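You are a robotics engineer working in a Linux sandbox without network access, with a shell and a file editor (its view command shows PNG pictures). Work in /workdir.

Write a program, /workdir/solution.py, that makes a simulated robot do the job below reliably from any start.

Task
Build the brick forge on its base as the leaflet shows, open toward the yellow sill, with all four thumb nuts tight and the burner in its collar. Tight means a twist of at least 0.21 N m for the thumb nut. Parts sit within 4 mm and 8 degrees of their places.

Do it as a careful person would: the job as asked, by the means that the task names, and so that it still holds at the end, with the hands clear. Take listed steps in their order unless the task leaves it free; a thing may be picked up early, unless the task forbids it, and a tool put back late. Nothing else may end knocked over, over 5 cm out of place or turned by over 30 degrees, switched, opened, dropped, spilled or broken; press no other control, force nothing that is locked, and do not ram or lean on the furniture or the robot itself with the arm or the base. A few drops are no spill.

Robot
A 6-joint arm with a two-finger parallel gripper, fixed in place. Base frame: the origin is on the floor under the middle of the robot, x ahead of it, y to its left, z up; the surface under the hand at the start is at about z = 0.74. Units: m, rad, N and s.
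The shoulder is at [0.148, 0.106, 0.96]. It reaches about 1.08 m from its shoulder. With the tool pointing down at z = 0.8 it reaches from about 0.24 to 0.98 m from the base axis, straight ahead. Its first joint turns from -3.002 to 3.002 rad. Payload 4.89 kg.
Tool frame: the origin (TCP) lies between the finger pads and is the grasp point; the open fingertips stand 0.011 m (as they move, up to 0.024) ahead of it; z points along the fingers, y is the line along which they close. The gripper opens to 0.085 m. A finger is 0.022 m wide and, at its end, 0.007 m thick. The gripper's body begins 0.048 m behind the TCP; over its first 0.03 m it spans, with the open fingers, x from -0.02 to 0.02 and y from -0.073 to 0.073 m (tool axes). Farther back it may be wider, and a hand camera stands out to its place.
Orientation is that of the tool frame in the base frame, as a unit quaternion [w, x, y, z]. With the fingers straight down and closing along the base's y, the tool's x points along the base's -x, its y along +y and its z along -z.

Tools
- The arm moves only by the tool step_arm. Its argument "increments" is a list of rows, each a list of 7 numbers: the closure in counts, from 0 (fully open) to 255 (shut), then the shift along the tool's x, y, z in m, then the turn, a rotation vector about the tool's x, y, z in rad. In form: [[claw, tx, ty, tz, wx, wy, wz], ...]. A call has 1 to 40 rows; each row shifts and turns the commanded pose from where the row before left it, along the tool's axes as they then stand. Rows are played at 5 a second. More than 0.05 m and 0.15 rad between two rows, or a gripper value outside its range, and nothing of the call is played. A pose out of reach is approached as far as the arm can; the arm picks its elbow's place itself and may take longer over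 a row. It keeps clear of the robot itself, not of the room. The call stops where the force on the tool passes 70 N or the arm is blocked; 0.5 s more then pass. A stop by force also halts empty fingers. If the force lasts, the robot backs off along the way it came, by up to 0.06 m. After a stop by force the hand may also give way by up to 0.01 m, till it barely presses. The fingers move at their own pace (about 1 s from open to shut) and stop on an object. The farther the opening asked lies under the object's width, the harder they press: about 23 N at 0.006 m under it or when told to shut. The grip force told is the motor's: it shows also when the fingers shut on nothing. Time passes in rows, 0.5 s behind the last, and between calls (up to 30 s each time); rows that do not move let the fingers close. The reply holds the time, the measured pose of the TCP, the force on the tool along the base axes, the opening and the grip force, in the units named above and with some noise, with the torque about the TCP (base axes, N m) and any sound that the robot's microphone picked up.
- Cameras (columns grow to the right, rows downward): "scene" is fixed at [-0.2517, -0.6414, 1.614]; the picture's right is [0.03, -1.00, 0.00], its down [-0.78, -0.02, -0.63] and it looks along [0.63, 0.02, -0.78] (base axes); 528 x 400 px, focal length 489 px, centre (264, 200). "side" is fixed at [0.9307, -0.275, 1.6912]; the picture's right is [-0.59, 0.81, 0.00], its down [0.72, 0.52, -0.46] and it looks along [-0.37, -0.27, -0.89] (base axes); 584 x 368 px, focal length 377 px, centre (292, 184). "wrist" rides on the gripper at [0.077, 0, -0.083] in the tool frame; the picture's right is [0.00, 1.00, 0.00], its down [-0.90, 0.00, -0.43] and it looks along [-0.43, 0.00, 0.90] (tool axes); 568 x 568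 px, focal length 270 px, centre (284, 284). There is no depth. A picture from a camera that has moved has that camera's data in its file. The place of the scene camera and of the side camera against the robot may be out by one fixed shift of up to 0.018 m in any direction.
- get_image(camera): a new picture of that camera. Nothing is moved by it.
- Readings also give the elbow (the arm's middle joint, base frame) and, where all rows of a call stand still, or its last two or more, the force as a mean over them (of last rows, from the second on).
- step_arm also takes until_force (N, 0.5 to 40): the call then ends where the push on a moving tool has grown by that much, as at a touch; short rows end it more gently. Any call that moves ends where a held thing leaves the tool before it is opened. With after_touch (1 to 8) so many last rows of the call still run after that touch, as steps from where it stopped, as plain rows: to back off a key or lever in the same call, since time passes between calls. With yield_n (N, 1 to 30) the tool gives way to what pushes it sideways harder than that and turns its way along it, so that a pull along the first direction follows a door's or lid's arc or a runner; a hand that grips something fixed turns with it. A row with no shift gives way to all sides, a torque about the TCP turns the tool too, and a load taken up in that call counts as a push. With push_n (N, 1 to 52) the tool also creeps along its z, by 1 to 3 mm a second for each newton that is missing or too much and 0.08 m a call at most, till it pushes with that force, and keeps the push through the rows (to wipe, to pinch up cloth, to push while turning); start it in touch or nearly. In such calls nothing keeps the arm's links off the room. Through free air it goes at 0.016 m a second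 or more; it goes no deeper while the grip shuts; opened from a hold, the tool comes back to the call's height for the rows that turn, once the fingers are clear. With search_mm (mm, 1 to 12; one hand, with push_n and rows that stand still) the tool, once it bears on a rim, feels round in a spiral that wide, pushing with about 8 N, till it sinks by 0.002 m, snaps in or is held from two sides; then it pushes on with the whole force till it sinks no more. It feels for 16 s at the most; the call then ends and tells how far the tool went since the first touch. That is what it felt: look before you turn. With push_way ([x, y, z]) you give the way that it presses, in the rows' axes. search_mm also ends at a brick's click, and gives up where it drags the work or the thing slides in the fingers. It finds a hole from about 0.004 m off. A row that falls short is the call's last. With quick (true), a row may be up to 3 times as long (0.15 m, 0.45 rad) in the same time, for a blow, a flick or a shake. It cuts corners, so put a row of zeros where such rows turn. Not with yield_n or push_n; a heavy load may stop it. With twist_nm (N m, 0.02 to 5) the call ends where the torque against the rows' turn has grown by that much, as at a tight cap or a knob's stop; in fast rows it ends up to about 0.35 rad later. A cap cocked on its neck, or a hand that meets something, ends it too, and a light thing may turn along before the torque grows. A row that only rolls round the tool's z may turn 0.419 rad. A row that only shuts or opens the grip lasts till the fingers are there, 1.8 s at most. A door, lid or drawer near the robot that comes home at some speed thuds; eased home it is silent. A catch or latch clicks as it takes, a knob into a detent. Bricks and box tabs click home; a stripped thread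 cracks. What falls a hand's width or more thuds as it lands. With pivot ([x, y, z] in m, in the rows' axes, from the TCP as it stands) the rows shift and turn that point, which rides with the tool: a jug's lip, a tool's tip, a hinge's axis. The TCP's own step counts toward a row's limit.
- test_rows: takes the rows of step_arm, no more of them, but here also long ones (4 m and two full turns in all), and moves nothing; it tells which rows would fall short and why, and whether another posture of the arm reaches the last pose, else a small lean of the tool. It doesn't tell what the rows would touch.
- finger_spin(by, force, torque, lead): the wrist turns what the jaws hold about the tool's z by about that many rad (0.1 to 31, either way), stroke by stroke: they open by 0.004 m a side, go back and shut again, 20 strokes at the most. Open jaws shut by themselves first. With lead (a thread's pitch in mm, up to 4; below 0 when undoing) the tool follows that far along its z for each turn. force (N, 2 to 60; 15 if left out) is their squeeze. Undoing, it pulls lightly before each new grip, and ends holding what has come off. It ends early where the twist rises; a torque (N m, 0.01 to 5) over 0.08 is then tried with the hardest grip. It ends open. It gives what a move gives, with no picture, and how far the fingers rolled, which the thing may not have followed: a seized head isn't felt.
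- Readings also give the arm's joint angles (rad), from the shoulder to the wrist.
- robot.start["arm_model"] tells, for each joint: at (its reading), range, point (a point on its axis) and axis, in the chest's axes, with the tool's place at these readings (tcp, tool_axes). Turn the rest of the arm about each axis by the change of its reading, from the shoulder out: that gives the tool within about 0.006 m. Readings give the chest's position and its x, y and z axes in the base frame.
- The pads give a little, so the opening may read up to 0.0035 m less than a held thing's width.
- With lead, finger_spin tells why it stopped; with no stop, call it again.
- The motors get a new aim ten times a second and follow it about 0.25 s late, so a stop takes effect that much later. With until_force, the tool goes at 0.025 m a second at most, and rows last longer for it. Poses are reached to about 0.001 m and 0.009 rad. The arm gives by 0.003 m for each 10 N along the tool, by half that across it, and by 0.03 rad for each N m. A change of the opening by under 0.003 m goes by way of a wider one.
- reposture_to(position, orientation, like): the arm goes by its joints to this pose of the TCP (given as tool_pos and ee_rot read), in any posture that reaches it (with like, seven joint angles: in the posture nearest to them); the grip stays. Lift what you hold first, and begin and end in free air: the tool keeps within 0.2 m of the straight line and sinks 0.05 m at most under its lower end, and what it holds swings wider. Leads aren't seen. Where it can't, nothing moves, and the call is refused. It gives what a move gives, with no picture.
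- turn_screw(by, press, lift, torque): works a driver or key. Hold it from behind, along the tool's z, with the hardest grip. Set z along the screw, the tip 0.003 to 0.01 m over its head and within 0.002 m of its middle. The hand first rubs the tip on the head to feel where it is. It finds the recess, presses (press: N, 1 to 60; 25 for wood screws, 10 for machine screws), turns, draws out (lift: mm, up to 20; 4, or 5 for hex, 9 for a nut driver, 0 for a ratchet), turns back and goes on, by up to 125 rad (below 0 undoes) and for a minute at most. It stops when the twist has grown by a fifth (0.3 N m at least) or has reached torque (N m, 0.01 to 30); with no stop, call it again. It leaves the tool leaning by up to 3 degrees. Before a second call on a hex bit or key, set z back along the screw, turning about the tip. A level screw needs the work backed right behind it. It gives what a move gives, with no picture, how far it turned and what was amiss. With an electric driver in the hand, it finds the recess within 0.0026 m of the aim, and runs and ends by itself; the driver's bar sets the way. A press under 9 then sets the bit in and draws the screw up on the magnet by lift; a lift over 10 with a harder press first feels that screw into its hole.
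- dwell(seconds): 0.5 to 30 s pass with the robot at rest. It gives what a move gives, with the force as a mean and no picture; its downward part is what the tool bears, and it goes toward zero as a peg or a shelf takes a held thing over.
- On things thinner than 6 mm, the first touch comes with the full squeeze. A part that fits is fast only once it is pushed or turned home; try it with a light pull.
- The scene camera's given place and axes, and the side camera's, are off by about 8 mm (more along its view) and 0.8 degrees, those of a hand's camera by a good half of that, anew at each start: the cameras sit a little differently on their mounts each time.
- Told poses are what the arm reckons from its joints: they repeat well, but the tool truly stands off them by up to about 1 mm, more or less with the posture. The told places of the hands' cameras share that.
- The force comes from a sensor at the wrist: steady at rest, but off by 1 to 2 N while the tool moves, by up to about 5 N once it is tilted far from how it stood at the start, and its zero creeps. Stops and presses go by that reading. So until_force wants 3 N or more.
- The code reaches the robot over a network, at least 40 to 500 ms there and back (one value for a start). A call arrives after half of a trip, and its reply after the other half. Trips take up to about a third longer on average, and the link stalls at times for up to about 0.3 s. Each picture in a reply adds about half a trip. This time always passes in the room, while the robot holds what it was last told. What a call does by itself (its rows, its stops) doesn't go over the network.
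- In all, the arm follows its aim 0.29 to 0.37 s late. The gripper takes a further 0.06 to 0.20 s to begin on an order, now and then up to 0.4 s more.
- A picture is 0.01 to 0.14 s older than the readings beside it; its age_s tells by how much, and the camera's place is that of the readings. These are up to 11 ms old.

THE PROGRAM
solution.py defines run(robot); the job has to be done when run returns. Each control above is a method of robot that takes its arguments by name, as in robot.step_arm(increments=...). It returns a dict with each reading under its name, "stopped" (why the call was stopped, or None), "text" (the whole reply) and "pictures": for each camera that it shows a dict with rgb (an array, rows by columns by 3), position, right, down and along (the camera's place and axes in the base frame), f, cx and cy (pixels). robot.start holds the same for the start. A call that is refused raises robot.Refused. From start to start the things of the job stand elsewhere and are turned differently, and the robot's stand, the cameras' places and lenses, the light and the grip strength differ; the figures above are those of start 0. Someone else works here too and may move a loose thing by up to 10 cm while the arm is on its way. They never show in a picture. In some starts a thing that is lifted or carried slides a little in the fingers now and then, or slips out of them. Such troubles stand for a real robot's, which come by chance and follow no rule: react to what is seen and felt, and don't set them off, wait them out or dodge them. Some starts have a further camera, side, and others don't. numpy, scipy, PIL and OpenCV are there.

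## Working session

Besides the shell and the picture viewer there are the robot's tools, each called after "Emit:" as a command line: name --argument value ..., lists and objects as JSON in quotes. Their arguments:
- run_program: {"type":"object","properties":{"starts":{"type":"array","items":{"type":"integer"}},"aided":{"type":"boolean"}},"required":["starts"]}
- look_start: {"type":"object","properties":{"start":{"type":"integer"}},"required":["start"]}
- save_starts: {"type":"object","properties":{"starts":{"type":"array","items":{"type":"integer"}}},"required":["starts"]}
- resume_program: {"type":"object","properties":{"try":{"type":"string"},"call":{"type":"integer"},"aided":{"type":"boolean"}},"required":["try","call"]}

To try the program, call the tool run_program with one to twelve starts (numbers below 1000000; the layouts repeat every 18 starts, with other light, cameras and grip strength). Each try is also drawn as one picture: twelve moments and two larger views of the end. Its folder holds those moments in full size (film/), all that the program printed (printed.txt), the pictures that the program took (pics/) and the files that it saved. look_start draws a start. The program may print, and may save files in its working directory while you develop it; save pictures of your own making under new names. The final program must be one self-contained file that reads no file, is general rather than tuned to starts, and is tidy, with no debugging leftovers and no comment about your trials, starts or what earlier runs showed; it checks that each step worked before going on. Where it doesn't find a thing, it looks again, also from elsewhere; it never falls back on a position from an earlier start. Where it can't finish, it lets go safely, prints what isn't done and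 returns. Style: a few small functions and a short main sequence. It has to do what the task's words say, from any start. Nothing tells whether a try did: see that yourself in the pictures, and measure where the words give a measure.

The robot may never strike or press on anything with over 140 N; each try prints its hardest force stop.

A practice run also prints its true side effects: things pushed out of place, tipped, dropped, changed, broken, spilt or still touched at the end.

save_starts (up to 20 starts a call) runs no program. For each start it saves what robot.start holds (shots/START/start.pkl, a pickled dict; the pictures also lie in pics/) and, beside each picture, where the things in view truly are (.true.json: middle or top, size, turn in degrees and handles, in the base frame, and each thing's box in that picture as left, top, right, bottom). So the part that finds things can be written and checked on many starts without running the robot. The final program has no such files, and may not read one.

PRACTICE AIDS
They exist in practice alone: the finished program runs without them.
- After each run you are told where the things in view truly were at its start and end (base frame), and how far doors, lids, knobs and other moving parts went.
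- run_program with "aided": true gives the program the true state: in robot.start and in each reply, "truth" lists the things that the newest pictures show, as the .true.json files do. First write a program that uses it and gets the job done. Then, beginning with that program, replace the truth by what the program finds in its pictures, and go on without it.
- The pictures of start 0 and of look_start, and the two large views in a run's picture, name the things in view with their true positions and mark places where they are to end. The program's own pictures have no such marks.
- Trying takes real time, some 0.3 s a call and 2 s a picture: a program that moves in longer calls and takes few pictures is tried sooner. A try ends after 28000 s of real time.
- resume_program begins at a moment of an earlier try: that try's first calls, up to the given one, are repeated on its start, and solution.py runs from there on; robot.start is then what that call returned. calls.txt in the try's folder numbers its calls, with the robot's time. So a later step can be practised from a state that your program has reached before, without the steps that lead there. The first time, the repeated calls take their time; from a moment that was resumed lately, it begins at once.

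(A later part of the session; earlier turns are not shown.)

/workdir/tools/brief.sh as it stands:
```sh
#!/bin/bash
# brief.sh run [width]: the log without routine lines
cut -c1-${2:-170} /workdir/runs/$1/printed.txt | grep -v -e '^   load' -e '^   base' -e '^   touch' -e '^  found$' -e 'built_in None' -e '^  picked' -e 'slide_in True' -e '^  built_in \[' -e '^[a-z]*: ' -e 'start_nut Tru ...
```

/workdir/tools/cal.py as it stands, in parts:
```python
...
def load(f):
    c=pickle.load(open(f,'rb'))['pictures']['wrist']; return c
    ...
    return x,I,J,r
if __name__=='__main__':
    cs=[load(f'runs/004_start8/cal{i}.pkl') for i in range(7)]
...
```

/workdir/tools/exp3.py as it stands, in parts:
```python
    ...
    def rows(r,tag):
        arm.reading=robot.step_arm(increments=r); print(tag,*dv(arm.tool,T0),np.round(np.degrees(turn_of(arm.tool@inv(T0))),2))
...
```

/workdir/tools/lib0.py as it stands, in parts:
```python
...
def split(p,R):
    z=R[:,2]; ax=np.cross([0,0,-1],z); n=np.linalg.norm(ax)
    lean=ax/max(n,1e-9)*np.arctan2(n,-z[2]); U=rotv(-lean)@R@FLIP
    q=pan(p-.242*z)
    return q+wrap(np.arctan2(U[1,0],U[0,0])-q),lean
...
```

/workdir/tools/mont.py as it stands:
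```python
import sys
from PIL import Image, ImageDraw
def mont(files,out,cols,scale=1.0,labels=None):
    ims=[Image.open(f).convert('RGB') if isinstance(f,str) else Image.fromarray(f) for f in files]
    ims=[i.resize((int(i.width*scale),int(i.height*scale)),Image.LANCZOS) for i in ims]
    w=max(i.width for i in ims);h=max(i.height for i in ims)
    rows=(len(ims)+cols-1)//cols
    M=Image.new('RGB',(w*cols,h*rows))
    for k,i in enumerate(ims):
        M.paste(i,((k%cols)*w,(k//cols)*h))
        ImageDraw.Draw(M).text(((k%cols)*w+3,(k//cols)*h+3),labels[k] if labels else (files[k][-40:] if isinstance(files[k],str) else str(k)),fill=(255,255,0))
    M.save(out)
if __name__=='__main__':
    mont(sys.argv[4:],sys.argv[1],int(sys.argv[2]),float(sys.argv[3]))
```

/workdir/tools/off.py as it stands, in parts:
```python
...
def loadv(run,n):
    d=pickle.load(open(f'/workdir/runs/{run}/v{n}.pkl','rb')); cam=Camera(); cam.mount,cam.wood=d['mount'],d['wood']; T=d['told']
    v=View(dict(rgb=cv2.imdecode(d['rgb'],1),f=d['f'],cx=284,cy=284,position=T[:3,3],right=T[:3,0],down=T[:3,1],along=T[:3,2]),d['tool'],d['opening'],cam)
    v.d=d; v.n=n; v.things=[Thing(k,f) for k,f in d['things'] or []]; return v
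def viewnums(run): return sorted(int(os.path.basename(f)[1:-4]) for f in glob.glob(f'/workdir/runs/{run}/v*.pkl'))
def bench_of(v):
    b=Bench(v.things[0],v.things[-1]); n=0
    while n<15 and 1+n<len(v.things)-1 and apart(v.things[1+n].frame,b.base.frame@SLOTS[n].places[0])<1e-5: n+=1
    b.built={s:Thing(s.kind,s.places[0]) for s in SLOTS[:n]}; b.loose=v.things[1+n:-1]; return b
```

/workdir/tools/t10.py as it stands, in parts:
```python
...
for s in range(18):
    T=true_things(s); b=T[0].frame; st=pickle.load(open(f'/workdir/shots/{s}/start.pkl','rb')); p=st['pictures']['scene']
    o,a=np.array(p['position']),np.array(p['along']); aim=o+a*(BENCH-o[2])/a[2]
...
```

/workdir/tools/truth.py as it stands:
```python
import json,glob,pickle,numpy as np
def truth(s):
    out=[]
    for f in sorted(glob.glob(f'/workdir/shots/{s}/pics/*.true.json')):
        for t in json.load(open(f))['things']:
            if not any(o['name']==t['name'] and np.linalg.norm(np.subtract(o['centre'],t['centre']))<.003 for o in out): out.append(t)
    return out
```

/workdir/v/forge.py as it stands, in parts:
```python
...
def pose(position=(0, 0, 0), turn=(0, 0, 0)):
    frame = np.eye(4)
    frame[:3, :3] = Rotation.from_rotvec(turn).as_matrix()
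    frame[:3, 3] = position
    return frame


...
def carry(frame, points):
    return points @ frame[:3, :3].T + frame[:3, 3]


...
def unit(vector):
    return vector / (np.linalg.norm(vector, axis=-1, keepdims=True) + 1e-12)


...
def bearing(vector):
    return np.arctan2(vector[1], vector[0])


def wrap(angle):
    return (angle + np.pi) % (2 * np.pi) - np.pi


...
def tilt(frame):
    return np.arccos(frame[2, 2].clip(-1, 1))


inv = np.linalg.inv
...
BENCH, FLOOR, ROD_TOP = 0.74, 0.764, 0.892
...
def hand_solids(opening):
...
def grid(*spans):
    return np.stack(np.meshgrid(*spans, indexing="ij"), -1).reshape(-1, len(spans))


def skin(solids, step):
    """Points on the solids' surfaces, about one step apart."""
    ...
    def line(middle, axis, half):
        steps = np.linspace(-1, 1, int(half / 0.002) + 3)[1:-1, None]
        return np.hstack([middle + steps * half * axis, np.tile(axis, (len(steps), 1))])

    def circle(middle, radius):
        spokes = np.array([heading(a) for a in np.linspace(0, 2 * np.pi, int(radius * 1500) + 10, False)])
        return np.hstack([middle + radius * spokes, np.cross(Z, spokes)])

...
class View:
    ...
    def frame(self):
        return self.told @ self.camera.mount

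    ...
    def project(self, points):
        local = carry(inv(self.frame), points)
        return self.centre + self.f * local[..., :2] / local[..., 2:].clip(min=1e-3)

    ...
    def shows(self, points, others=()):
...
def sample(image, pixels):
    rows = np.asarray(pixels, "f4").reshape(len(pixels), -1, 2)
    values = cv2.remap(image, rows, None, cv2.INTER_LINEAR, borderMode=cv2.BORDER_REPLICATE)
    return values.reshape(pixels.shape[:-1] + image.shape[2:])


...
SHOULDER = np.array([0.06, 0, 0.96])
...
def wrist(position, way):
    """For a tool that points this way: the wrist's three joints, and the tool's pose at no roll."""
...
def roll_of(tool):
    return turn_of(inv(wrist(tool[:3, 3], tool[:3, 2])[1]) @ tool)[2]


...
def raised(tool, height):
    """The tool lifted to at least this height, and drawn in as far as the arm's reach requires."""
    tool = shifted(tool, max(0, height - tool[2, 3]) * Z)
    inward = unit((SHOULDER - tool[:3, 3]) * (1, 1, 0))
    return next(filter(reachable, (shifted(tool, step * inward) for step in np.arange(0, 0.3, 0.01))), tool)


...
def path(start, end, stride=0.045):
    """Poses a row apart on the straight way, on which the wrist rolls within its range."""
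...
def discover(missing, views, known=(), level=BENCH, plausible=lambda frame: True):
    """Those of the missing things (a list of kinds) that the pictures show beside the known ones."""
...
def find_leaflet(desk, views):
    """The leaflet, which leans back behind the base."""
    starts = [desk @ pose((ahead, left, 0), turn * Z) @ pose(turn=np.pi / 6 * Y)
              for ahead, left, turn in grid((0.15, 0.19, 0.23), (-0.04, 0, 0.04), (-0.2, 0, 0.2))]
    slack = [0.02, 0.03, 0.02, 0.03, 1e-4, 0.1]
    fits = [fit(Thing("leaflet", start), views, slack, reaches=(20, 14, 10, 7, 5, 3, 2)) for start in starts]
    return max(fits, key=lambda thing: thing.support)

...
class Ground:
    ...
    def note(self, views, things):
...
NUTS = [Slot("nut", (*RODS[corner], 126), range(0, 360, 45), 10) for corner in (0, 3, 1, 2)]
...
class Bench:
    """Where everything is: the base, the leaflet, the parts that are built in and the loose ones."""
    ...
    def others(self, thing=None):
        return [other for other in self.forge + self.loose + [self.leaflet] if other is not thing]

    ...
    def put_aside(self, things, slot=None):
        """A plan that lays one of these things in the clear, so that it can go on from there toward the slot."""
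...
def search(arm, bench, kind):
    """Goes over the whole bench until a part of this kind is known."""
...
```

Emit:
run_program --starts '[28]'

```text
start 28: the program ran to its end; ended at 122 s after 663 calls; force stops 0; side effects: none; picture: runs/023_start28/film.png
truly, at the start (base frame, m): forge base middle [0.503, -0.579, 0.816], turned -130.0 degrees; long brick middle [0.769, -0.395, 0.765], turned -45.0 degrees; short brick middle [0.123, -0.747, 0.764], turned -85.0 degrees; short brick middle [0.263, -0.72, 0.765], turned 20.0 degrees; medium brick middle [0.694, -0.513, 0.765], turned -45.0 degrees; medium brick middle [0.742, -0.465, 0.765], turned -44.0 degrees; plain brick middle [0.237, -0.548, 0.756], turned -169.0 degrees; long brick middle [0.902, -0.395, 0.765], turned 125.0 degrees; short brick middle [0.599, -0.36, 0.765], turned 42.0 degrees; short brick middle [0.505, -0.23, 0.756], turned -74.0 degrees; forge roof middle [0.363, -0.844, 0.785], turned -135.0 degrees; gas burner middle [0.174, -0.895, 0.801], turned 96.0 degrees; thumb nut middle [0.662, -0.12, 0.748], turned 32.0 degrees; thumb nut middle [0.62, -0.18, 0.748], turned 151.0 degrees; thumb nut middle [0.453, -0.348, 0.748], turned 149.0 degrees; thumb nut middle [0.784, -0.195, 0.748], turned -166.0 degrees
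truly, at the end (base frame, m): forge base middle [0.503, -0.579, 0.816], turned -130.0 degrees; long brick middle [0.769, -0.395, 0.765], turned -45.0 degrees; short brick middle [0.123, -0.747, 0.764], turned -85.0 degrees; short brick middle [0.263, -0.72, 0.765], turned 20.0 degrees; medium brick middle [0.694, -0.513, 0.765], turned -45.0 degrees; medium brick middle [0.742, -0.465, 0.765], turned -44.0 degrees; plain brick middle [0.237, -0.548, 0.756], turned -169.0 degrees; long brick middle [0.902, -0.395, 0.765], turned 125.0 degrees; short brick middle [0.599, -0.36, 0.765], turned 42.0 degrees; short brick middle [0.505, -0.23, 0.756], turned -74.0 degrees; forge roof middle [0.363, -0.844, 0.785], turned -135.0 degrees; gas burner middle [0.174, -0.895, 0.801], turned 96.0 degrees; thumb nut middle [0.662, -0.12, 0.748], turned 32.0 degrees; thumb nut middle [0.62, -0.18, 0.748], turned 151.0 degrees; thumb nut middle [0.453, -0.348, 0.748], turned 149.0 degrees; thumb nut middle [0.784, -0.195, 0.748], turned -166.0 degrees
{'stopped': None, 'text': 'every row is in reach', 'every row is in reach': '', 'pictures': {}}
{'stopped': None, 'text': 'every row is in reach', 'every row is in reach': '', 'pictures': {}}
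662
```

```bash
cd /workdir && cat > tools/t20.py <<'E'
from off import *
import re
home,out=pickle.load(open('/workdir/runs/023_start28/rows.pkl','rb'))
c=Counter(re.sub(r'[-\d.]+','#',r['text'])[:230] for T,F,r in out)
for k,v in c.most_common(14): print(v,k)
bad=[(T,F,r) for T,F,r in out if r['text']!='every row is in reach']
for T,F,r in bad[:6]: print(len(F),T[:3,3],T[:3,2],r['text'][:400])
E
cd tools && python3 t20.py
```

```text
593 every row is in reach
12 would fall short: row #, #, # (row #: the arm would meet the robot's body; short by # m and # rad; no clear posture reaches the last pose from here; it does with the tool turned by [#, #, #] rad about the base axes)
11 would fall short: row #, # (row #: the arm would meet the robot's body; short by # m and # rad; no clear posture reaches the last pose from here; it does with the tool turned by [#, #, #] rad about the base axes)
10 would fall short: row # (row #: the arm would meet the robot's body; short by # m and # rad; no clear posture reaches the last pose from here; it does with the tool turned by [#, #, #] rad about the base axes)
6 would fall short: row #, #, #, # (row #: the arm would meet the robot's body; short by # m and # rad; no clear posture reaches the last pose from here; it does with the tool turned by [#, #, #] rad about the base axes)
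6 would fall short: row #, #, #, #, # (row #: the arm would meet the robot's body; short by # m and # rad; no clear posture reaches the last pose from here; it does with the tool turned by [#, #, #] rad about the base axes)
2 would fall short: row #, #, #, # (row #: the arm would meet the robot's body; short by # m and # rad; another posture of the arm reaches the last pose)
2 would fall short: row #, #, #, #, #, # (row #: the arm would meet the robot's body; short by # m and # rad; no clear posture reaches the last pose from here)
2 REFUSED the rows must be a list of # to # entries
2 would fall short: row #, #, #, #, #, #, #, # (row #: the arm would meet the robot's body; short by # m and # rad; no clear posture reaches the last pose from here; it does with the tool turned by [#, #, #] rad about the base axes)
2 would fall short: row #, #, #, #, #, # (row #: the arm would meet the robot's body; short by # m and # rad; no clear posture reaches the last pose from here; it does with the tool turned by [#, #, #] rad about the base axes)
1 would fall short: row #, #, #, #, #, #, #, #, #, # (row #: the arm would meet the robot's body; short by # m and # rad; no clear posture reaches the last pose from here; it does with the tool turned by [#, #, #] rad about the base
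1 would fall short: row #, #, #, #, #, #, #, #, # (row #: the arm would meet the robot's body; short by # m and # rad; no clear posture reaches the last pose from here)
1 would fall short: row #, #, #, #, #, #, # (row #: the arm would meet the robot's body; short by # m and # rad; another posture of the arm reaches the last pose)
18 [ 0.0568 -0.6086  1.0218] [ 0.4723 -0.5496 -0.6891] would fall short: row 15, 16, 18 (row 15: the arm would meet the robot's body; short by 0.013 m and 0.052 rad; no clear posture reaches the last pose from here; it does with the tool turned by [0.105, 0.209, -0.105] rad about the base axes)
14 [ 0.0048 -0.3839  1.0514] [ 0.6279  0.6399 -0.4431] would fall short: row 11, 12, 13, 14 (row 11: the arm would meet the robot's body; short by 0.012 m and 0.035 rad; no clear posture reaches the last pose from here; it does with the tool turned by [0.401, -0.332, 0.07] rad about the base axes)
36 [-0.0715 -0.436   1.002 ] [ 0.6393  0.3811 -0.6679] would fall short: row 24, 25, 26, 27, 28, 29, 30, 31, 32, 33 (row 24: the arm would meet the robot's body; short by 0.007 m and 0.052 rad; no clear posture reaches the last pose from here; it does with the tool turned by [0.14, 0.105, 0.192] rad about the base axes)
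9 [ 0.1143 -0.3195  0.8857] [ 0.6447  0.1726 -0.7447] would fall short: row 7, 8, 9 (row 7: the arm would meet the robot's body; short by 0.023 m and 0.052 rad; no clear posture reaches the last pose from here; it does with the tool turned by [0.227, 0.384, 0.279] rad about the base axes)
24 [ 0.0228 -0.4513  0.9777] [ 0.5093 -0.644  -0.5709] would fall short: row 16, 17, 18, 19, 20, 21, 22, 23, 24 (row 16: the arm would meet the robot's body; short by 0.008 m and 0.052 rad; no clear posture reaches the last pose from here)
20 [-0.0167 -0.2952  0.7982] [ 0.0277  0.27   -0.9625] would fall short: row 16, 17, 18, 19, 20 (row 16: the arm would meet the robot's body; short by 0.025 m and 0.122 rad; no clear posture reaches the last pose from here; it does with the tool turned by [0.384, 0.349, 0.105] rad about the base axes)
```

```bash
cd /workdir && cat > tools/t20.py <<'E'
from off import *
import re
home,out=pickle.load(open('/workdir/runs/023_start28/rows.pkl','rb'))
good=[];bad=[]
for T,F,r in out:
    t=r['text']
    if t.startswith('REFUSED'): continue
    if t=='every row is in reach': good+=F; continue
    rows=[int(x) for x in re.match(r'would fall short: row ([\d, ]+)',t).group(1).replace(',',' ').split()]
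    why=re.search(r'\(row \d+: ([^;]+)',t).group(1)
    bad.append((F[rows[0]-1],why)); good+=F[:rows[0]-1]
print(Counter(w for _,w in bad),len(good))
def pts(T): return np.vstack([T[:3,3],wrist(T[:3,3],T[:3,2])[0]])
G_=np.array([pts(T) for T in good]); B=np.array([pts(T) for T,w in bad])
im=np.full((900,1000,3),255,'u1')
px=lambda p:(int(500-p[1]*1000+-200),int(600-p[0]*1000))
for P in G_:
    for k,c in zip(range(1,4),[(255,200,200),(200,255,200),(200,200,255)]): cv2.circle(im,px(P[k]),2,c,-1)
for P in B:
    cv2.polylines(im,[np.array([px(p) for p in P])],False,(0,0,0),1); cv2.circle(im,px(P[3]),4,(0,0,255),-1); cv2.circle(im,px(P[1]),3,(255,0,0),-1)
cv2.circle(im,px((0,0)),6,(255,0,255),-1)
for r in (200,300,400): cv2.circle(im,px((0,0)),r,(100,100,100),1)
cv2.imwrite('/workdir/v/rows.png',im)
for T,w in bad:
    P=pts(T); print(np.round(P[3],2),np.round(np.linalg.norm(P[:,:2],axis=1),2),round(np.degrees(np.pi-tilt(T))),round(np.linalg.norm(P[3]-SHOULDER),2),w[:30]) if np.linalg.norm(P[:,:2],axis=1).min()>.3 else 0
E
cd tools && python3 t20.py
```

```text
Counter({"the arm would meet the robot's body": 67}) 10263
[-0.07 -0.3   1.18] [0.57 0.44 0.36 0.31] 39 0.39 the arm would meet the robot's
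[-0.13 -0.38  1.28] [0.38 0.5  0.44 0.4 ] 51 0.53 the arm would meet the robot's
[-0.09 -0.32  1.27] [0.4  0.46 0.38 0.33] 33 0.47 the arm would meet the robot's
[-0.11 -0.35  1.2 ] [0.33 0.45 0.41 0.36] 65 0.46 the arm would meet the robot's
[ 0.29 -0.32  1.05] [0.43 0.54 0.47 0.43] 67 0.41 the arm would meet the robot's
[-0.11 -0.44  1.17] [0.73 0.56 0.49 0.45] 48 0.52 the arm would meet the robot's
[-0.13 -0.5   1.21] [0.44 0.62 0.55 0.52] 46 0.59 the arm would meet the robot's
[ 0.04 -0.74  1.12] [0.74 0.84 0.76 0.74] 68 0.75 the arm would meet the robot's
[-0.13 -0.48  1.14] [0.54 0.61 0.53 0.5 ] 35 0.55 the arm would meet the robot's
[-0.1  -0.48  1.2 ] [0.66 0.62 0.53 0.5 ] 12 0.57 the arm would meet the robot's
[-0.08 -0.37  1.  ] [0.33 0.49 0.42 0.38] 45 0.4 the arm would meet the robot's
[-0.12 -0.44  1.11] [0.59 0.58 0.49 0.45] 12 0.49 the arm would meet the robot's
[-0.1  -0.33  1.17] [0.32 0.45 0.39 0.35] 51 0.42 the arm would meet the robot's
[-0.1  -0.32  1.17] [0.43 0.47 0.38 0.34] 16 0.42 the arm would meet the robot's
[-0.08 -0.37  1.08] [0.55 0.51 0.42 0.38] 8 0.42 the arm would meet the robot's
[-0.14 -0.53  1.25] [0.61 0.67 0.58 0.55] 28 0.64 the arm would meet the robot's
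[-0.12 -0.46  1.15] [0.69 0.6  0.51 0.48] 28 0.53 the arm would meet the robot's
[-0.12 -0.51  1.28] [0.71 0.65 0.56 0.53] 16 0.63 the arm would meet the robot's
[-0.04 -0.3   0.96] [0.52 0.43 0.35 0.3 ] 30 0.31 the arm would meet the robot's
[-0.1  -0.43  1.15] [0.65 0.56 0.47 0.44] 28 0.49 the arm would meet the robot's
[-0.11 -0.45  1.17] [0.66 0.59 0.5  0.47] 40 0.53 the arm would meet the robot's
[-0.11 -0.49  1.27] [0.67 0.63 0.54 0.51] 31 0.6 the arm would meet the robot's
[-0.1  -0.37  1.09] [0.54 0.51 0.43 0.39] 40 0.43 the arm would meet the robot's
[-0.15 -0.44  1.21] [0.57 0.59 0.5  0.47] 19 0.55 the arm would meet the robot's
[-0.1  -0.37  1.05] [0.32 0.48 0.42 0.38] 46 0.41 the arm would meet the robot's
[0.39 0.02 1.08] [0.47 0.51 0.42 0.4 ] 57 0.36 the arm would meet the robot's
[ 0.16 -0.54  1.07] [0.55 0.66 0.59 0.56] 67 0.56 the arm would meet the robot's
[0.26 0.17 0.91] [0.42 0.42 0.32 0.31] 59 0.27 the arm would meet the robot's
```

View /workdir/v/rows.png

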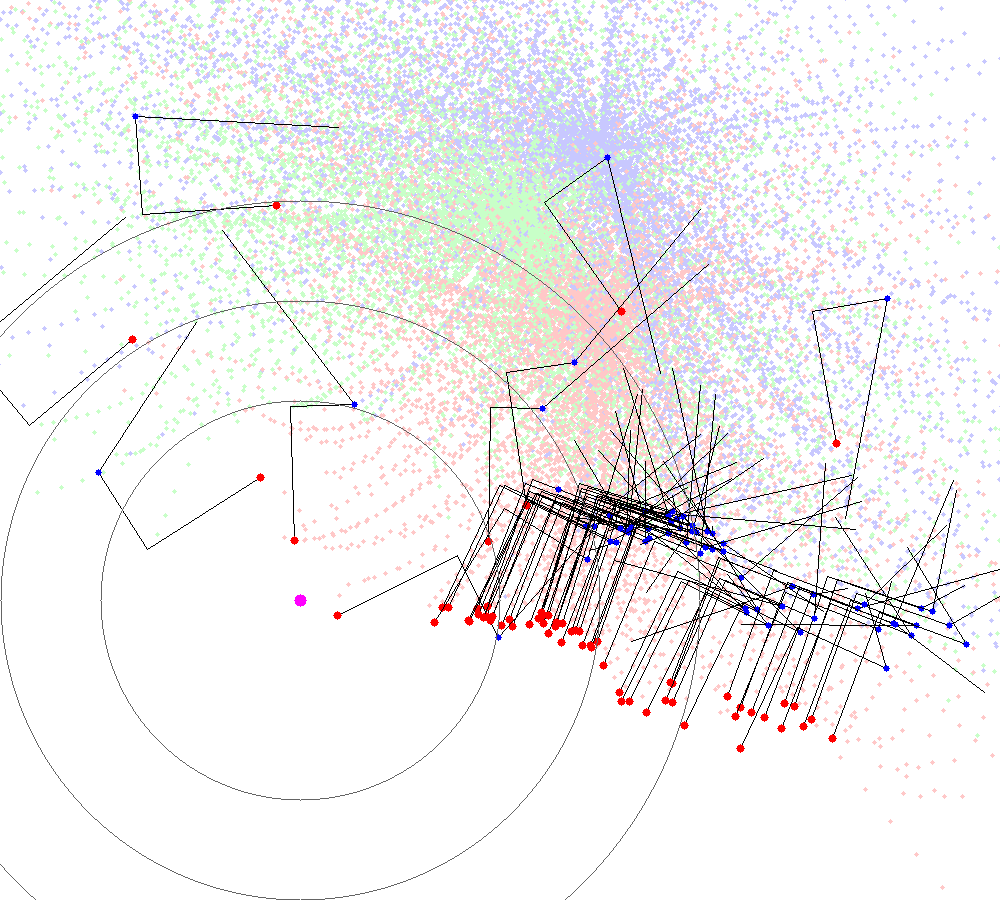

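```bash
cd /workdir && cat > tools/t21.py <<'E'
from off import *
import re
def elbow(T):
    j=wrist(T[:3,3],T[:3,2])[0]; d=j[2]-SHOULDER; L=np.linalg.norm(d); u=d/L
    a=(L*L+.425**2-.392**2)/(2*L); h=np.sqrt(max(.425**2-a*a,0)); return SHOULDER+a*u+h*unit(Z-u[2]*u),j
def gap(T):
    e,j=elbow(T); P=carry(T,skin(hand_solids(.06),.01)); w=j[2]-e; s=((P-e)@w/(w@w)).clip(0,1)
    d=np.linalg.norm(P-e-s[:,None]*w,axis=1); return d.min()
def axisgap(T):
    e,j=elbow(T); P=T[:3,3]-np.array([0,.05,.1,.15])[:,None]*T[:3,2]; w=j[2]-e; s=((P-e)@w/(w@w)).clip(0,1)
    return np.linalg.norm(P-e-s[:,None]*w,axis=1).min()
def side(T):
    j,l=wrist(T[:3,3],T[:3,2]); return unit(j[1]-j[2])@T[:3,2], l[:3,1]@(j[1]-j[2])
def info(T):
    e,j=elbow(T); return f"{np.round(T[:3,3],2)} lean {np.degrees(np.pi-tilt(T)):.0f} roll {roll_of(T):.1f} bear {bearing(j[2]-SHOULDER):.2f} r {np.linalg.norm(j[2]-SHOULDER):.2f} gap {gap(T):.3f} {axisgap(T):.3f} side {np.round(side(T),2)} j {np.round(j[2],2)}"
if __name__=='__main__':
  for run,n in (('022_start28',443),('022_start23',682),('022_start29',699),('022_start29',716)):
    k=min(viewnums(run),key=lambda m:abs(m-n)); v=loadv(run,k); print(run,k,info(v.tool))
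  home,out=pickle.load(open('/workdir/runs/023_start28/rows.pkl','rb'))
  good=[];bad=[]
  for T,F,r in out:
    t=r['text']
    if t.startswith('REFUSED'): continue
    if t=='every row is in reach': good+=F[-2:]; continue
    rows=[int(x) for x in re.match(r'would fall short: row ([\d, ]+)',t).group(1).replace(',',' ').split()]
    bad.append(F[rows[0]-1]); good+=F[:rows[0]-1][-2:]
  for T in bad:
    if bearing(elbow(T)[1][2]-SHOULDER)>-1.68: print('BAD',info(T))
  print(sorted(round(bearing(elbow(T)[1][2]-SHOULDER),2) for T in bad))
  for T in sorted(good,key=gap)[:8]: print('ok ',info(T))
  for T in sorted(good,key=lambda T:np.linalg.norm(elbow(T)[1][2]-SHOULDER))[:5]: print('ok ',info(T))
  for s in range(18):
    d=pickle.load(open(f'/workdir/shots/{s}/start.pkl','rb')); print(np.round(d['pictures']['scene']['position'],2),end=' ')
E
cd tools && python3 t21.py
```

```text
022_start28 443 [ 0.3  -0.35  0.81] lean 51 roll -0.4 bear -1.80 r 0.23 gap 0.171 0.235 side [0.76 0.09] j [ 0.01 -0.22  0.99]
022_start23 687 [ 0.66 -0.41  0.89] lean 7 roll 1.8 bear -0.83 r 0.62 gap 0.139 0.198 side [0.11 0.13] j [ 0.46 -0.44  1.12]
022_start29 699 [ 0.38 -0.49  0.8 ] lean 40 roll 0.4 bear -1.09 r 0.36 gap 0.123 0.171 side [-0.29  0.13] j [ 0.23 -0.32  0.92]
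022_start29 717 [ 0.38 -0.53  1.05] lean 0 roll -1.1 bear -1.24 r 0.60 gap 0.134 0.191 side [0.   0.13] j [ 0.22 -0.48  1.29]
BAD [ 0.34 -0.41  0.84] lean 65 roll 1.9 bear -1.58 r 0.22 gap 0.147 0.209 side [0.6  0.11] j [ 0.06 -0.19  0.86]
BAD [ 0.23 -0.36  0.89] lean 67 roll 0.8 bear -0.95 r 0.41 gap 0.058 0.124 side [-0.85  0.07] j [ 0.29 -0.32  1.05]
BAD [-0.03 -0.74  0.97] lean 68 roll -2.1 bear -1.59 r 0.75 gap 0.056 0.122 side [-0.87  0.06] j [ 0.04 -0.74  1.12]
BAD [0.37 0.08 1.01] lean 64 roll 2.4 bear 1.60 r 0.23 gap 0.169 0.232 side [0.73 0.09] j [0.06 0.01 1.19]
BAD [0.28 0.1  1.07] lean 48 roll 1.7 bear 0.56 r 0.24 gap 0.089 0.141 side [-0.67  0.1 ] j [0.12 0.04 1.19]
BAD [ 0.39 -0.4   0.79] lean 55 roll 2.3 bear -1.42 r 0.25 gap 0.154 0.218 side [0.54 0.11] j [ 0.09 -0.23  0.86]
BAD [ 0.47 -0.04  0.93] lean 57 roll -2.1 bear 0.07 r 0.36 gap 0.062 0.126 side [-0.83  0.07] j [0.39 0.02 1.08]
BAD [ 0.08 -0.55  0.91] lean 67 roll 1.1 bear -1.39 r 0.56 gap 0.057 0.123 side [-0.86  0.07] j [ 0.16 -0.54  1.07]
BAD [0.38 0.17 0.78] lean 59 roll -2.4 bear 0.70 r 0.27 gap 0.056 0.124 side [-0.86  0.07] j [0.26 0.17 0.91]
[np.float64(-2.68), np.float64(-2.12), np.float64(-2.04), np.float64(-2.03), np.float64(-2.02), np.float64(-2.02), np.float64(-2.02), np.float64(-2.02), np.float64(-2.02), np.float64(-2.01), np.float64(-2.01), np.float64(-2.0), np.float64(-1.99), np.float64(-1.98), np.float64(-1.97), np.float64(-1.97), np.float64(-1.97), np.float64(-1.97), np.float64(-1.96), np.float64(-1.96), np.float64(-1.96), np.float64(-1.96), np.float64(-1.95), np.float64(-1.95), np.float64(-1.94), np.float64(-1.94), np.float64(-1.94), np.float64(-1.94), np.float64(-1.94), np.float64(-1.94), np.float64(-1.93), np.float64(-1.93), np.float64(-1.93), np.float64(-1.93), np.float64(-1.93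), np.float64(-1.93), np.float64(-1.93), np.float64(-1.92), np.float64(-1.92), np.float64(-1.92), np.float64(-1.91), np.float64(-1.91), np.float64(-1.9), np.float64(-1.9), np.float64(-1.9), np.float64(-1.9), np.float64(-1.9), np.float64(-1.9), np.float64(-1.89), np.float64(-1.89), np.float64(-1.89), np.float64(-1.88), np.float64(-1.88), np.float64(-1.88), np.float64(-1.88), np.float64(-1.88), np.float64(-1.87), np.float64(-1.86), np.float64(-1.59), np.float64(-1.58), np.float64(-1.42), np.float64(-1.39), np.float64(-0.95), np.float64(0.07), np.float64(0.56), np.float64(0.7), np.float64(1.6)]
ok  [ 0.67 -0.62  0.96] lean 60 roll -0.6 bear -0.71 r 0.78 gap 0.025 0.123 side [-0.87  0.07] j [ 0.65 -0.5   1.09]
ok  [ 0.08 -0.45  1.02] lean 61 roll -0.9 bear -1.35 r 0.41 gap 0.026 0.122 side [-0.87  0.07] j [ 0.14 -0.36  1.15]
ok  [ 0.43 -0.09  0.97] lean 59 roll -0.6 bear -0.06 r 0.35 gap 0.027 0.124 side [-0.85  0.07] j [ 0.37 -0.02  1.12]
ok  [ 0.43 -0.11  0.98] lean 56 roll -0.6 bear -0.11 r 0.34 gap 0.031 0.127 side [-0.83  0.08] j [ 0.36 -0.03  1.12]
ok  [ 0.72 -0.58  0.77] lean 62 roll -0.1 bear -0.63 r 0.80 gap 0.031 0.121 side [-0.88  0.06] j [ 0.71 -0.47  0.9 ]
ok  [ 0.65 -0.59  0.97] lean 55 roll -0.6 bear -0.71 r 0.75 gap 0.032 0.127 side [-0.82  0.08] j [ 0.62 -0.48  1.11]
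ok  [ 0.12 -0.43  1.02] lean 55 roll -0.8 bear -1.29 r 0.43 gap 0.033 0.128 side [-0.81  0.08] j [ 0.16 -0.35  1.18]
ok  [ 0.32 -0.62  0.83] lean 53 roll -0.8 bear -1.09 r 0.58 gap 0.036 0.129 side [-0.8   0.08] j [ 0.33 -0.51  0.98]
ok  [ 0.07 -0.46  0.97] lean 68 roll -1.3 bear -1.77 r 0.19 gap 0.115 0.174 side [-0.15  0.13] j [ 0.02 -0.19  0.96]
ok  [ 0.11 -0.44  0.97] lean 62 roll -1.2 bear -1.63 r 0.19 gap 0.112 0.173 side [-0.26  0.13] j [ 0.05 -0.19  1.  ]
ok  [0.56 0.03 0.99] lean 69 roll -2.6 bear -0.46 r 0.20 gap 0.151 0.215 side [0.45 0.12] j [ 0.24 -0.09  0.98]
ok  [ 0.35 -0.4   0.86] lean 59 roll 1.7 bear -1.51 r 0.20 gap 0.151 0.214 side [0.52 0.11] j [ 0.07 -0.19  0.9 ]
ok  [0.37 0.02 0.99] lean 32 roll 2.1 bear -0.37 r 0.20 gap 0.134 0.190 side [-0.01  0.13] j [ 0.13 -0.03  1.15]
[-0.25 -0.64  1.61] [0.43 0.01 1.68] [0.59 0.17 1.53] [ 0.3  -0.65  1.71] [0.45 0.66 1.59] [-0.32 -0.41  1.65] [1.05 0.8  1.87] [0.77 0.14 1.56] [0.12 0.67 1.41] [0.58 0.4  1.88] [-0.29 -0.54  1.58] [ 0.16 -0.6   1.72] [0.62 0.2  1.44] [-0.44 -0.64  1.53] [0.55 0.69 1.65] [-0.24 -0.76  1.72] [0.7  0.71 1.63] [-0.04 -0.67  1.44] 
```

```bash
cd /workdir && cat > tools/t22.py <<'E'
from off import *
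from t21 import info
run='022_start29'; N=viewnums(run); print([n for n in N if 700<n<730])
v=loadv(run,709); b=bench_of(v); 
w=loadv(run,717); b=bench_of(w)
t=min(b.loose,key=lambda t:np.linalg.norm(t.frame[:3,3]-(.383,-.508,.755))); print(t.frame)
b.ground.note([loadv(run,n) for n in N[:7]],b.others())
o=b.put_aside([t],NUTS[3]); print(o.cost)
goal=raised(t.frame@o.grip,t.frame[2,3]+.13); print(info(goal)); print(info(v.tool))
ends=raised(v.tool,.932),raised(goal,.932)
F=[f for a,c in zip([v.tool,*ends],[*ends,goal]) for f in path(a,c)]
for i,f in enumerate(F): print(i,info(f))
E
cd tools && python3 t22.py
```

```text
[706, 709, 714, 717, 720, 722, 728]
[[ 0.9995  0.0013 -0.0327  0.3827]
 [-0.0327  0.091  -0.9953 -0.5076]
 [ 0.0016  0.9959  0.091   0.7549]
 [ 0.      0.      0.      1.    ]]
30.268108896440005
[ 0.38 -0.52  0.88] lean 35 roll -2.9 bear -1.31 r 0.66 gap 0.141 0.201 side [0.17 0.13] j [ 0.23 -0.61  1.14]
[ 0.38 -0.49  1.05] lean 0 roll -1.1 bear -1.22 r 0.58 gap 0.134 0.191 side [0.   0.13] j [ 0.22 -0.44  1.29]
0 [ 0.38 -0.49  1.05] lean 0 roll -1.1 bear -1.22 r 0.58 gap 0.134 0.191 side [0.   0.13] j [ 0.22 -0.44  1.29]
1 [ 0.38 -0.49  1.04] lean 3 roll -1.3 bear -1.23 r 0.58 gap 0.135 0.192 side [0.02 0.13] j [ 0.22 -0.45  1.29]
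2 [ 0.38 -0.49  1.03] lean 5 roll -1.4 bear -1.24 r 0.59 gap 0.135 0.193 side [0.03 0.13] j [ 0.22 -0.47  1.28]
3 [ 0.38 -0.5   1.02] lean 8 roll -1.5 bear -1.24 r 0.60 gap 0.136 0.194 side [0.05 0.13] j [ 0.22 -0.48  1.28]
4 [ 0.38 -0.5   1.01] lean 11 roll -1.7 bear -1.25 r 0.60 gap 0.137 0.195 side [0.06 0.13] j [ 0.22 -0.49  1.27]
5 [ 0.38 -0.5   1.  ] lean 13 roll -1.8 bear -1.26 r 0.61 gap 0.137 0.196 side [0.08 0.13] j [ 0.22 -0.51  1.26]
6 [ 0.38 -0.5   1.  ] lean 16 roll -1.9 bear -1.27 r 0.62 gap 0.138 0.197 side [0.09 0.13] j [ 0.22 -0.52  1.25]
7 [ 0.38 -0.51  0.99] lean 19 roll -2.1 bear -1.27 r 0.63 gap 0.139 0.198 side [0.11 0.13] j [ 0.22 -0.53  1.25]
8 [ 0.38 -0.51  0.98] lean 22 roll -2.2 bear -1.28 r 0.63 gap 0.139 0.198 side [0.12 0.13] j [ 0.22 -0.55  1.24]
9 [ 0.38 -0.51  0.97] lean 24 roll -2.3 bear -1.29 r 0.64 gap 0.140 0.199 side [0.13 0.13] j [ 0.22 -0.56  1.23]
10 [ 0.38 -0.51  0.96] lean 27 roll -2.5 bear -1.29 r 0.65 gap 0.140 0.200 side [0.14 0.13] j [ 0.22 -0.57  1.22]
11 [ 0.38 -0.52  0.95] lean 30 roll -2.6 bear -1.30 r 0.66 gap 0.141 0.200 side [0.15 0.13] j [ 0.23 -0.59  1.21]
12 [ 0.38 -0.52  0.94] lean 32 roll -2.8 bear -1.30 r 0.67 gap 0.141 0.201 side [0.16 0.13] j [ 0.23 -0.6   1.2 ]
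13 [ 0.38 -0.52  0.93] lean 35 roll -2.9 bear -1.31 r 0.67 gap 0.141 0.201 side [0.17 0.13] j [ 0.23 -0.61  1.19]
14 [ 0.38 -0.52  0.91] lean 35 roll -2.9 bear -1.31 r 0.67 gap 0.141 0.201 side [0.17 0.13] j [ 0.23 -0.61  1.16]
15 [ 0.38 -0.52  0.88] lean 35 roll -2.9 bear -1.31 r 0.66 gap 0.141 0.201 side [0.17 0.13] j [ 0.23 -0.61  1.14]
```

```bash
cd /workdir && cat > tools/t23.py <<'E'
from off import *
ims=[]
for run in ('022_start29','022_start22','022_start37','022_start32'):
    N=viewnums(run); V=[loadv(run,n) for n in N[:11]]; w=loadv(run,N[11]) 
    if not w.things:
        bb=discover(['base'],[V[0]])[0]; outward, yaw = bearing(bb.frame[:3, 3]), bearing(bb.frame[:3, 0])
        desk = pose((*bb.frame[:2, 3], BENCH), (outward + wrap(4 * (yaw - outward)) / 4) * Z)
        for v in V: v.camera=w.camera
        b=Bench(bb,find_leaflet(desk,V[:7]))
    else: b=bench_of(w)
    A=np.arange(.55,-.55,-.003); L=np.arange(.8,-.8,-.003)
    P=carry(b.desk,grid(A,L,[0])); acc=np.zeros((len(P),3)); wt=np.zeros(len(P))+1e-9
    for v in V[:7]:
        v.camera=w.camera; s=v.shows(P)*1.; px=v.project(P).reshape(len(A),-1,2); c=sample(v.rgb,px).reshape(-1,3)
        k=s/np.linalg.norm(P-v.eye,axis=1)**8; acc+=c*k[:,None]; wt+=k
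    im=(acc/wt[:,None]).reshape(len(A),-1,3); im=np.clip(im*110/np.median(im[im>0]),0,255).astype('u1').copy()
    px=lambda a,l:(int((.8-l)/.003),int((.55-a)/.003))
    cv2.line(im,px(.4,.8),px(.4,-.63),(0,255,255),1); cv2.line(im,px(.4,-.63),px(-.55,-.63),(0,255,255),1)
    cv2.rectangle(im,px(-.1,.4),px(-.4,-.4),(0,255,0),1)
    a,l,_=carry(inv(b.desk),SHOULDER); print(run,'shoulder in desk',a,l,'base',carry(inv(b.desk),b.base.frame[:3,3]),np.degrees(bearing(b.desk[:3,0])))
    ims.append(im)
cv2.imwrite('/workdir/v/m.png',np.vstack([np.hstack(ims[:2]),np.hstack(ims[2:])])[...,::-1])
E
cd tools && python3 t23.py
```

```text
022_start29 shoulder in desk -0.6014790318758567 0.10609847082303714 base [ 0.0251 -0.0097  0.0235] 0.09816163750249203
022_start22 shoulder in desk -0.6711469478938007 0.14738273074029826 base [-0.0125  0.0105  0.0238] -45.091155679665306
022_start37 shoulder in desk -0.7688941061814316 0.1981980489876059 base [-0.0138 -0.      0.0244] -44.99400266556813
022_start32 shoulder in desk -0.6698687544947893 0.09748964565216067 base [0.0346 0.0034 0.0237] -44.97710492451395
```

View /workdir/v/m.png

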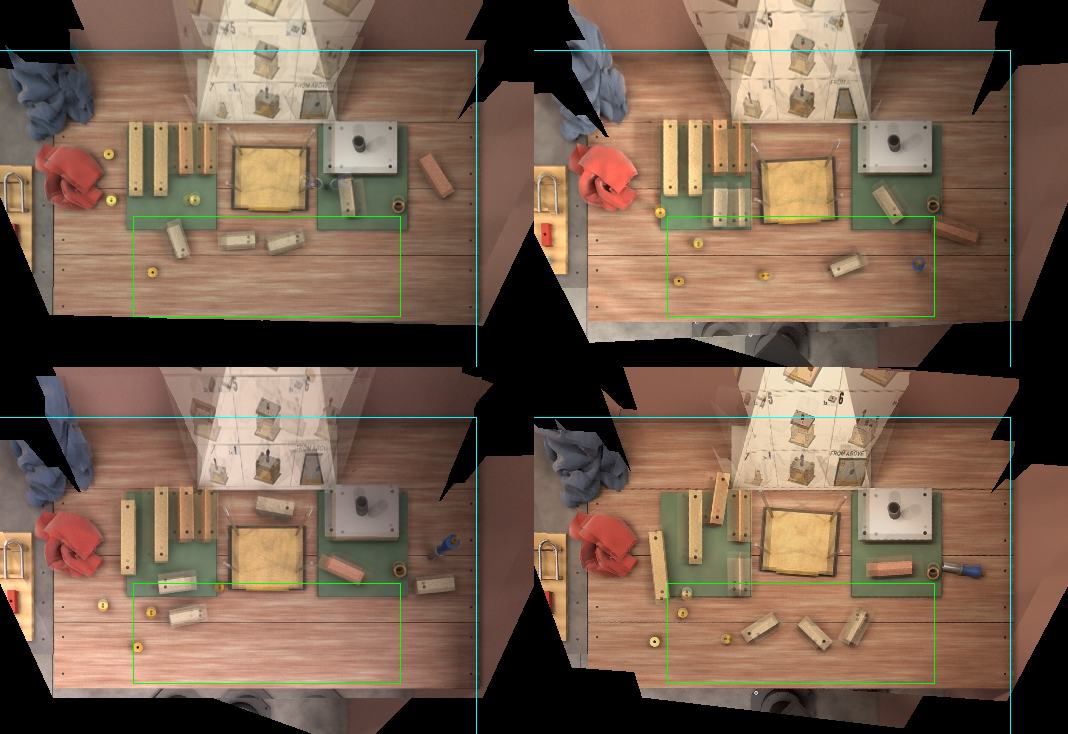

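```bash
cd /workdir && tools/brief.sh 022_start37 150 | head -48; echo -----; tools/brief.sh 022_start32 150 | grep -n -A14 -m1 burner
```

```text
layout 1
survey 39s#22 missing [] base 0.83  err[-0.2 -0.   0.4] tilt 0/0 [-1.8 -2.3  0. ]
0 long 39s#22 ASIDE short [ 530. -781.  757.] cost 1.0 lean 1,0 open 52,52
  gone short [ 530. -781.  756.]
  TROUBLE in pick 78s#27 something has been moved
  gone short [ 530. -781.  756.]
  found short[ 494. -837.  757.] 0.90  err[-0.3  0.4  0.7] tilt 1/0
0 long 93s#34 ASIDE nut [ 488. -505.  753.] cost 25.8 lean 10,50 open 46,46
  found nut[ 181. -572.  749.] 0.91  err[-0.6 -1.   0.9] tilt 6/0
0 long 147s#55 direct [ 732. -501.  766.] cost 7.9 lean 10,10 open 52,52
   wriggle 225s#81 0.7974
1 short 241s#93 direct [ 584. -415.  766.] cost 4.7 lean 0,0 open 52,52
    !! 293s#120 stopped in row 2: it sank and bears again, or is held from two sides; the commanded pose is now the measured one [] [0.4985, -0.603, 0
   wriggle 307s#120 0.8277
2 short 325s#132 direct [ 498. -374.  756.] cost 4.8 lean 0,0 open 52,52
3 medium 387s#161 direct [ 706. -571.  766.] cost 0.8 lean 0,0 open 52,52
4 medium 442s#190 direct [ 658. -619.  766.] cost 0.8 lean 0,0 open 52,52
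5 plain 496s#219 direct [ 257. -798.  766.] cost 1.2 lean 1,0 open 52,52
6 long 544s#247 direct [ 771. -412.  766.] cost 1.0 lean 1,0 open 52,52
    !! 588s#273 stopped in row 2: it sank and bears again, or is held from two sides; the commanded pose is now the measured one [] [0.4907, -0.7102, 
   wriggle 597s#273 0.8587
7 short 612s#285 direct [  40. -953.  757.] cost 7.1 lean 20,20 open 52,52
  TROUBLE in choose 665s#313 no grip on it was found
  TROUBLE in choose 680s#320 no grip on it was found
  TROUBLE in choose 697s#327 no grip on it was found
  TROUBLE in choose 713s#334 no grip on it was found
  TROUBLE in choose 729s#341 no grip on it was found
  TROUBLE in choose 745s#348 no grip on it was found
  TROUBLE in choose 761s#355 no grip on it was found
  TROUBLE in choose 777s#362 no grip on it was found
  TROUBLE in choose 794s#369 no grip on it was found
  TROUBLE in choose 810s#376 no grip on it was found
  TROUBLE in choose 826s#383 no grip on it was found
  TROUBLE in choose 842s#390 no grip on it was found
  TROUBLE in choose 858s#397 no grip on it was found
  TROUBLE in choose 875s#404 no grip on it was found
  TROUBLE in build_in 891s#411 the short could not be built in
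Stopped: the short could not be built in.  Not built in: short, roof, nut, nut, nut, nut, burner.
real 1368 cpu 99 began 21:47
-----
37:14 burner 900s#507 ASIDE burner [  81. -843.  754.] cost 18.2 lean 0,0 open 48,48
38-  found burner[  83. -556.  753.] 0.60  err[ 0.6 -0.  -2.2] tilt 91/89
39-14 burner 945s#528 ASIDE burner [  83. -556.  753.] cost 16.2 lean 11,11 open 48,48
40-  found burner[ 154. -457.  753.] 0.59  err[ 0.6  0.4 -2.3] tilt 92/89
41-14 burner 986s#549 ASIDE burner [ 154. -457.  753.] cost 18.0 lean 2,2 open 48,48
42-  found burner[  13. -541.  754.] 0.62  err[ 0.1 -0.3 -1.3] tilt 92/89
43-14 burner 1030s#570 ASIDE burner [  13. -541.  754.] cost 16.3 lean 12,12 open 48,48
44-  found burner[  13. -542.  753.] 0.60  err[ 0.6 -0.1 -1.5] tilt 91/89
45-14 burner 1072s#591 ASIDE burner [  13. -542.  753.] cost 16.3 lean 11,11 open 48,48
46-  found burner[  12. -541.  754.] 0.62  err[ 0.2 -0.3 -1.3] tilt 92/89
47-14 burner 1114s#612 ASIDE burner [  12. -541.  754.] cost 16.3 lean 12,12 open 48,48
48-  found burner[  12. -543.  753.] 0.63  err[ 0.2  0.3 -2.2] tilt 92/89
49-14 burner 1156s#633 ASIDE burner [  12. -543.  753.] cost 18.1 lean 2,2 open 48,48
50-  found burner[  13. -542.  754.] 0.60  err[-0.  -0.4 -1.3] tilt 93/89
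51-14 burner 1198s#654 ASIDE burner [  13. -542.  754.] cost 16.3 lean 13,13 open 48,48
```

```bash
cd /workdir && cat tools/t14.py tools/t19.py tools/t16.py tools/t18.py
```

```text
from off import *
from PIL import Image
ln=lambda T:np.degrees(np.pi-tilt(T))
def txt(o): return f'{o.thing.kind[:3]}{o.cost:.0f}'+(f'/{ln(o.thing.frame@o.grip):.0f},{ln(o.goal@o.grip):.0f}' if ln(o.thing.frame@o.grip)+ln(o.goal@o.grip)>15 else '')
for s in map(int,sys.argv[1:]):
    old=pickle.load(open(f'/workdir/v/bench{s}.pkl','rb')); t0=time.time(); out=[]
    bench=Bench(old.base,old.leaflet); bench.loose=old.loose; bench.ground.note(views_of(s)[:7],bench.others())
    H=bench.relief().heights; im=cv2.applyColorMap((np.sqrt((H-BENCH).clip(0,.3)/.3)*255).astype('u1'),cv2.COLORMAP_TURBO)[::-1,::-1,::-1]
    M=cv2.getRotationMatrix2D((400,400),-np.degrees(bearing(bench.desk[:3,0])),1); Image.fromarray(cv2.warpAffine(np.ascontiguousarray(im),M,(800,800),flags=0)[230:660,70:730]).save(f'/workdir/v/relief{s}.png')
    for sl in SLOTS:
        for k in range(5):
            try: o,direct=choose(bench,sl)
            except Trouble as e: out.append(f'{sl.kind} XXX {e}'); break
            bench.loose.remove(o.thing)
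            out.append(f'{"" if direct else "STAGE "}'+txt(o))
            if direct: break
            bench.loose.append(Thing(o.thing.kind,o.goal))
        bench.built[sl]=Thing(sl.kind,sl.places[0])
    print(s,round(time.time()-t0),' '.join(out),flush=True)
from off import *
ln=lambda T:np.degrees(np.pi-tilt(T))
def txt(o): return f'{o.thing.kind[:3]}{o.cost:.0f}/{ln(o.thing.frame@o.grip):.0f},{ln(o.goal@o.grip):.0f}(o{o.opening*1000:.0f},{o.release*1000:.0f})'
rng=np.random.default_rng(0)
for s in map(int,sys.argv[1:]):
    old=pickle.load(open(f'/workdir/v/bench{s}.pkl','rb'))
    for n,att,h in ((0,np.pi/2,.018),(4,np.pi/2,.018),(5,np.pi/2,.018),(8,np.pi/2,.018),(11,np.pi,.008),(12,np.pi/2,.015),(14,np.pi/2,.016)):
        bench=Bench(old.base,old.leaflet); bench.loose=list(old.loose); bench.ground.note(views_of(s)[:7],bench.others()); t0=time.time(); out=[]
        for sl in SLOTS[:n+1]:
            t=next(t for t in bench.loose if t.kind==sl.kind); bench.loose.remove(t)
            if sl is not SLOTS[n]: bench.built[sl]=Thing(sl.kind,sl.places[0])
        keep=[x for x in bench.loose if x.kind==sl.kind]; bench.loose=[x for x in bench.loose if x.kind!=sl.kind]; R=bench.relief()
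        while True:
            F=pose((*(t.frame[:2,3]+rng.normal(0,.05,2)),BENCH+h),rng.uniform(0,6.3)*Z)@pose(turn=att*X); P=Thing(sl.kind,F).points(.005)
            F[2,3]+=R.heights[R.cells(P)].max()-BENCH
            if F[2,3]<BENCH+h+.0095: break
        bench.loose.append(Thing(sl.kind,F))
        for k in range(5):
            try: o,direct=choose(bench,sl)
            except Trouble as e: out.append(f'XXX {e}'); break
            bench.loose.remove(o.thing); out.append(f'{"" if direct else "STAGE "}'+txt(o))
            if direct: break
            g=o.goal
            if o.thing.kind in BRICKS: g=pose((*g[:2,3],BENCH+.016),bearing(g[:3,0])*Z)
            bench.loose.append(Thing(o.thing.kind,g))
        print(s,sl.kind,np.round(F[:2,3],2),round(time.time()-t0),' '.join(out),flush=True)
from off import *
for run in sys.argv[1:]:
    pos,neg={}, {}
    for n in viewnums(run):
        v=loadv(run,n)
        if not v.things or v.d['load']: continue
        b=bench_of(v); k=len(b.built)
        if run.endswith('20') and k>=9: continue
        for j in (k-1,k):
            if not 0<=j<15: continue
            s=SLOTS[j]; b.built=[Thing(s_.kind,s_.places[0]) for s_ in SLOTS[:j]]; goal=b.base.frame@s.places[0]
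            g=Thing(s.kind,goal)
            if v.shows(g.points(.01),b.others()).mean()<.5: continue
            there=j<k or any(KIND.get(t['name'],t['name'].split()[0])==s.kind and np.linalg.norm(t['centre']-goal[:3,3])<.02 for t in v.d['truth'])
            starts=[shifted(goal,l*Z) for l in ((0,.008) if s.kind=='nut' else [0])]
            seen=max((fit(Thing(s.kind,st),[v],[.003]*3+[.03]*3,b.others()) for st in starts),key=lambda t:t.support)
            ok=any(at_goal(seen.frame,st,.005,.12) for st in starts)
            (pos if there else neg).setdefault(j,[]).append(f"{seen.support*100:.0f}/{seen.support*likeness(seen,[v],b.others())*100:.0f}{'' if ok else 'x'}{'' if v.tool[2,3]<1.03 else '^'}")
    print(run)
    for j in range(15):
        if j in pos or j in neg: print(' ',j,SLOTS[j].kind,'POS',*pos.get(j,[])[:9],' NEG',*sorted(neg.get(j,[]),reverse=True)[:5])
# survey of debug runs, offline
from off import *
for run in sys.argv[1:]:
    N=viewnums(run); later=next(v for v in (loadv(run,n) for n in N[10:]) if v.things); V=[loadv(run,n) for n in N if n<later.n][-11:]
    for v in V: v.camera=later.camera
    t0=time.time(); b=Bench(later.things[0],later.things[-1]); b.find_parts(V[:7]); T=[true_thing(t) for v in V for t in v.d['truth'] if 'leaf' not in t['name']]
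    print(run,round(time.time()-t0),'missing',b.missing(),'false',[t.kind for t in b.loose if not any(apart(t.frame,o.frame)<.008 and o.kind==t.kind and abs(np.degrees(tilt(t.frame))-o.tilt)<8 for o in T)],'low',[(t.kind,round(t.support,2)) for t in b.loose if t.support<.65],flush=True)
```

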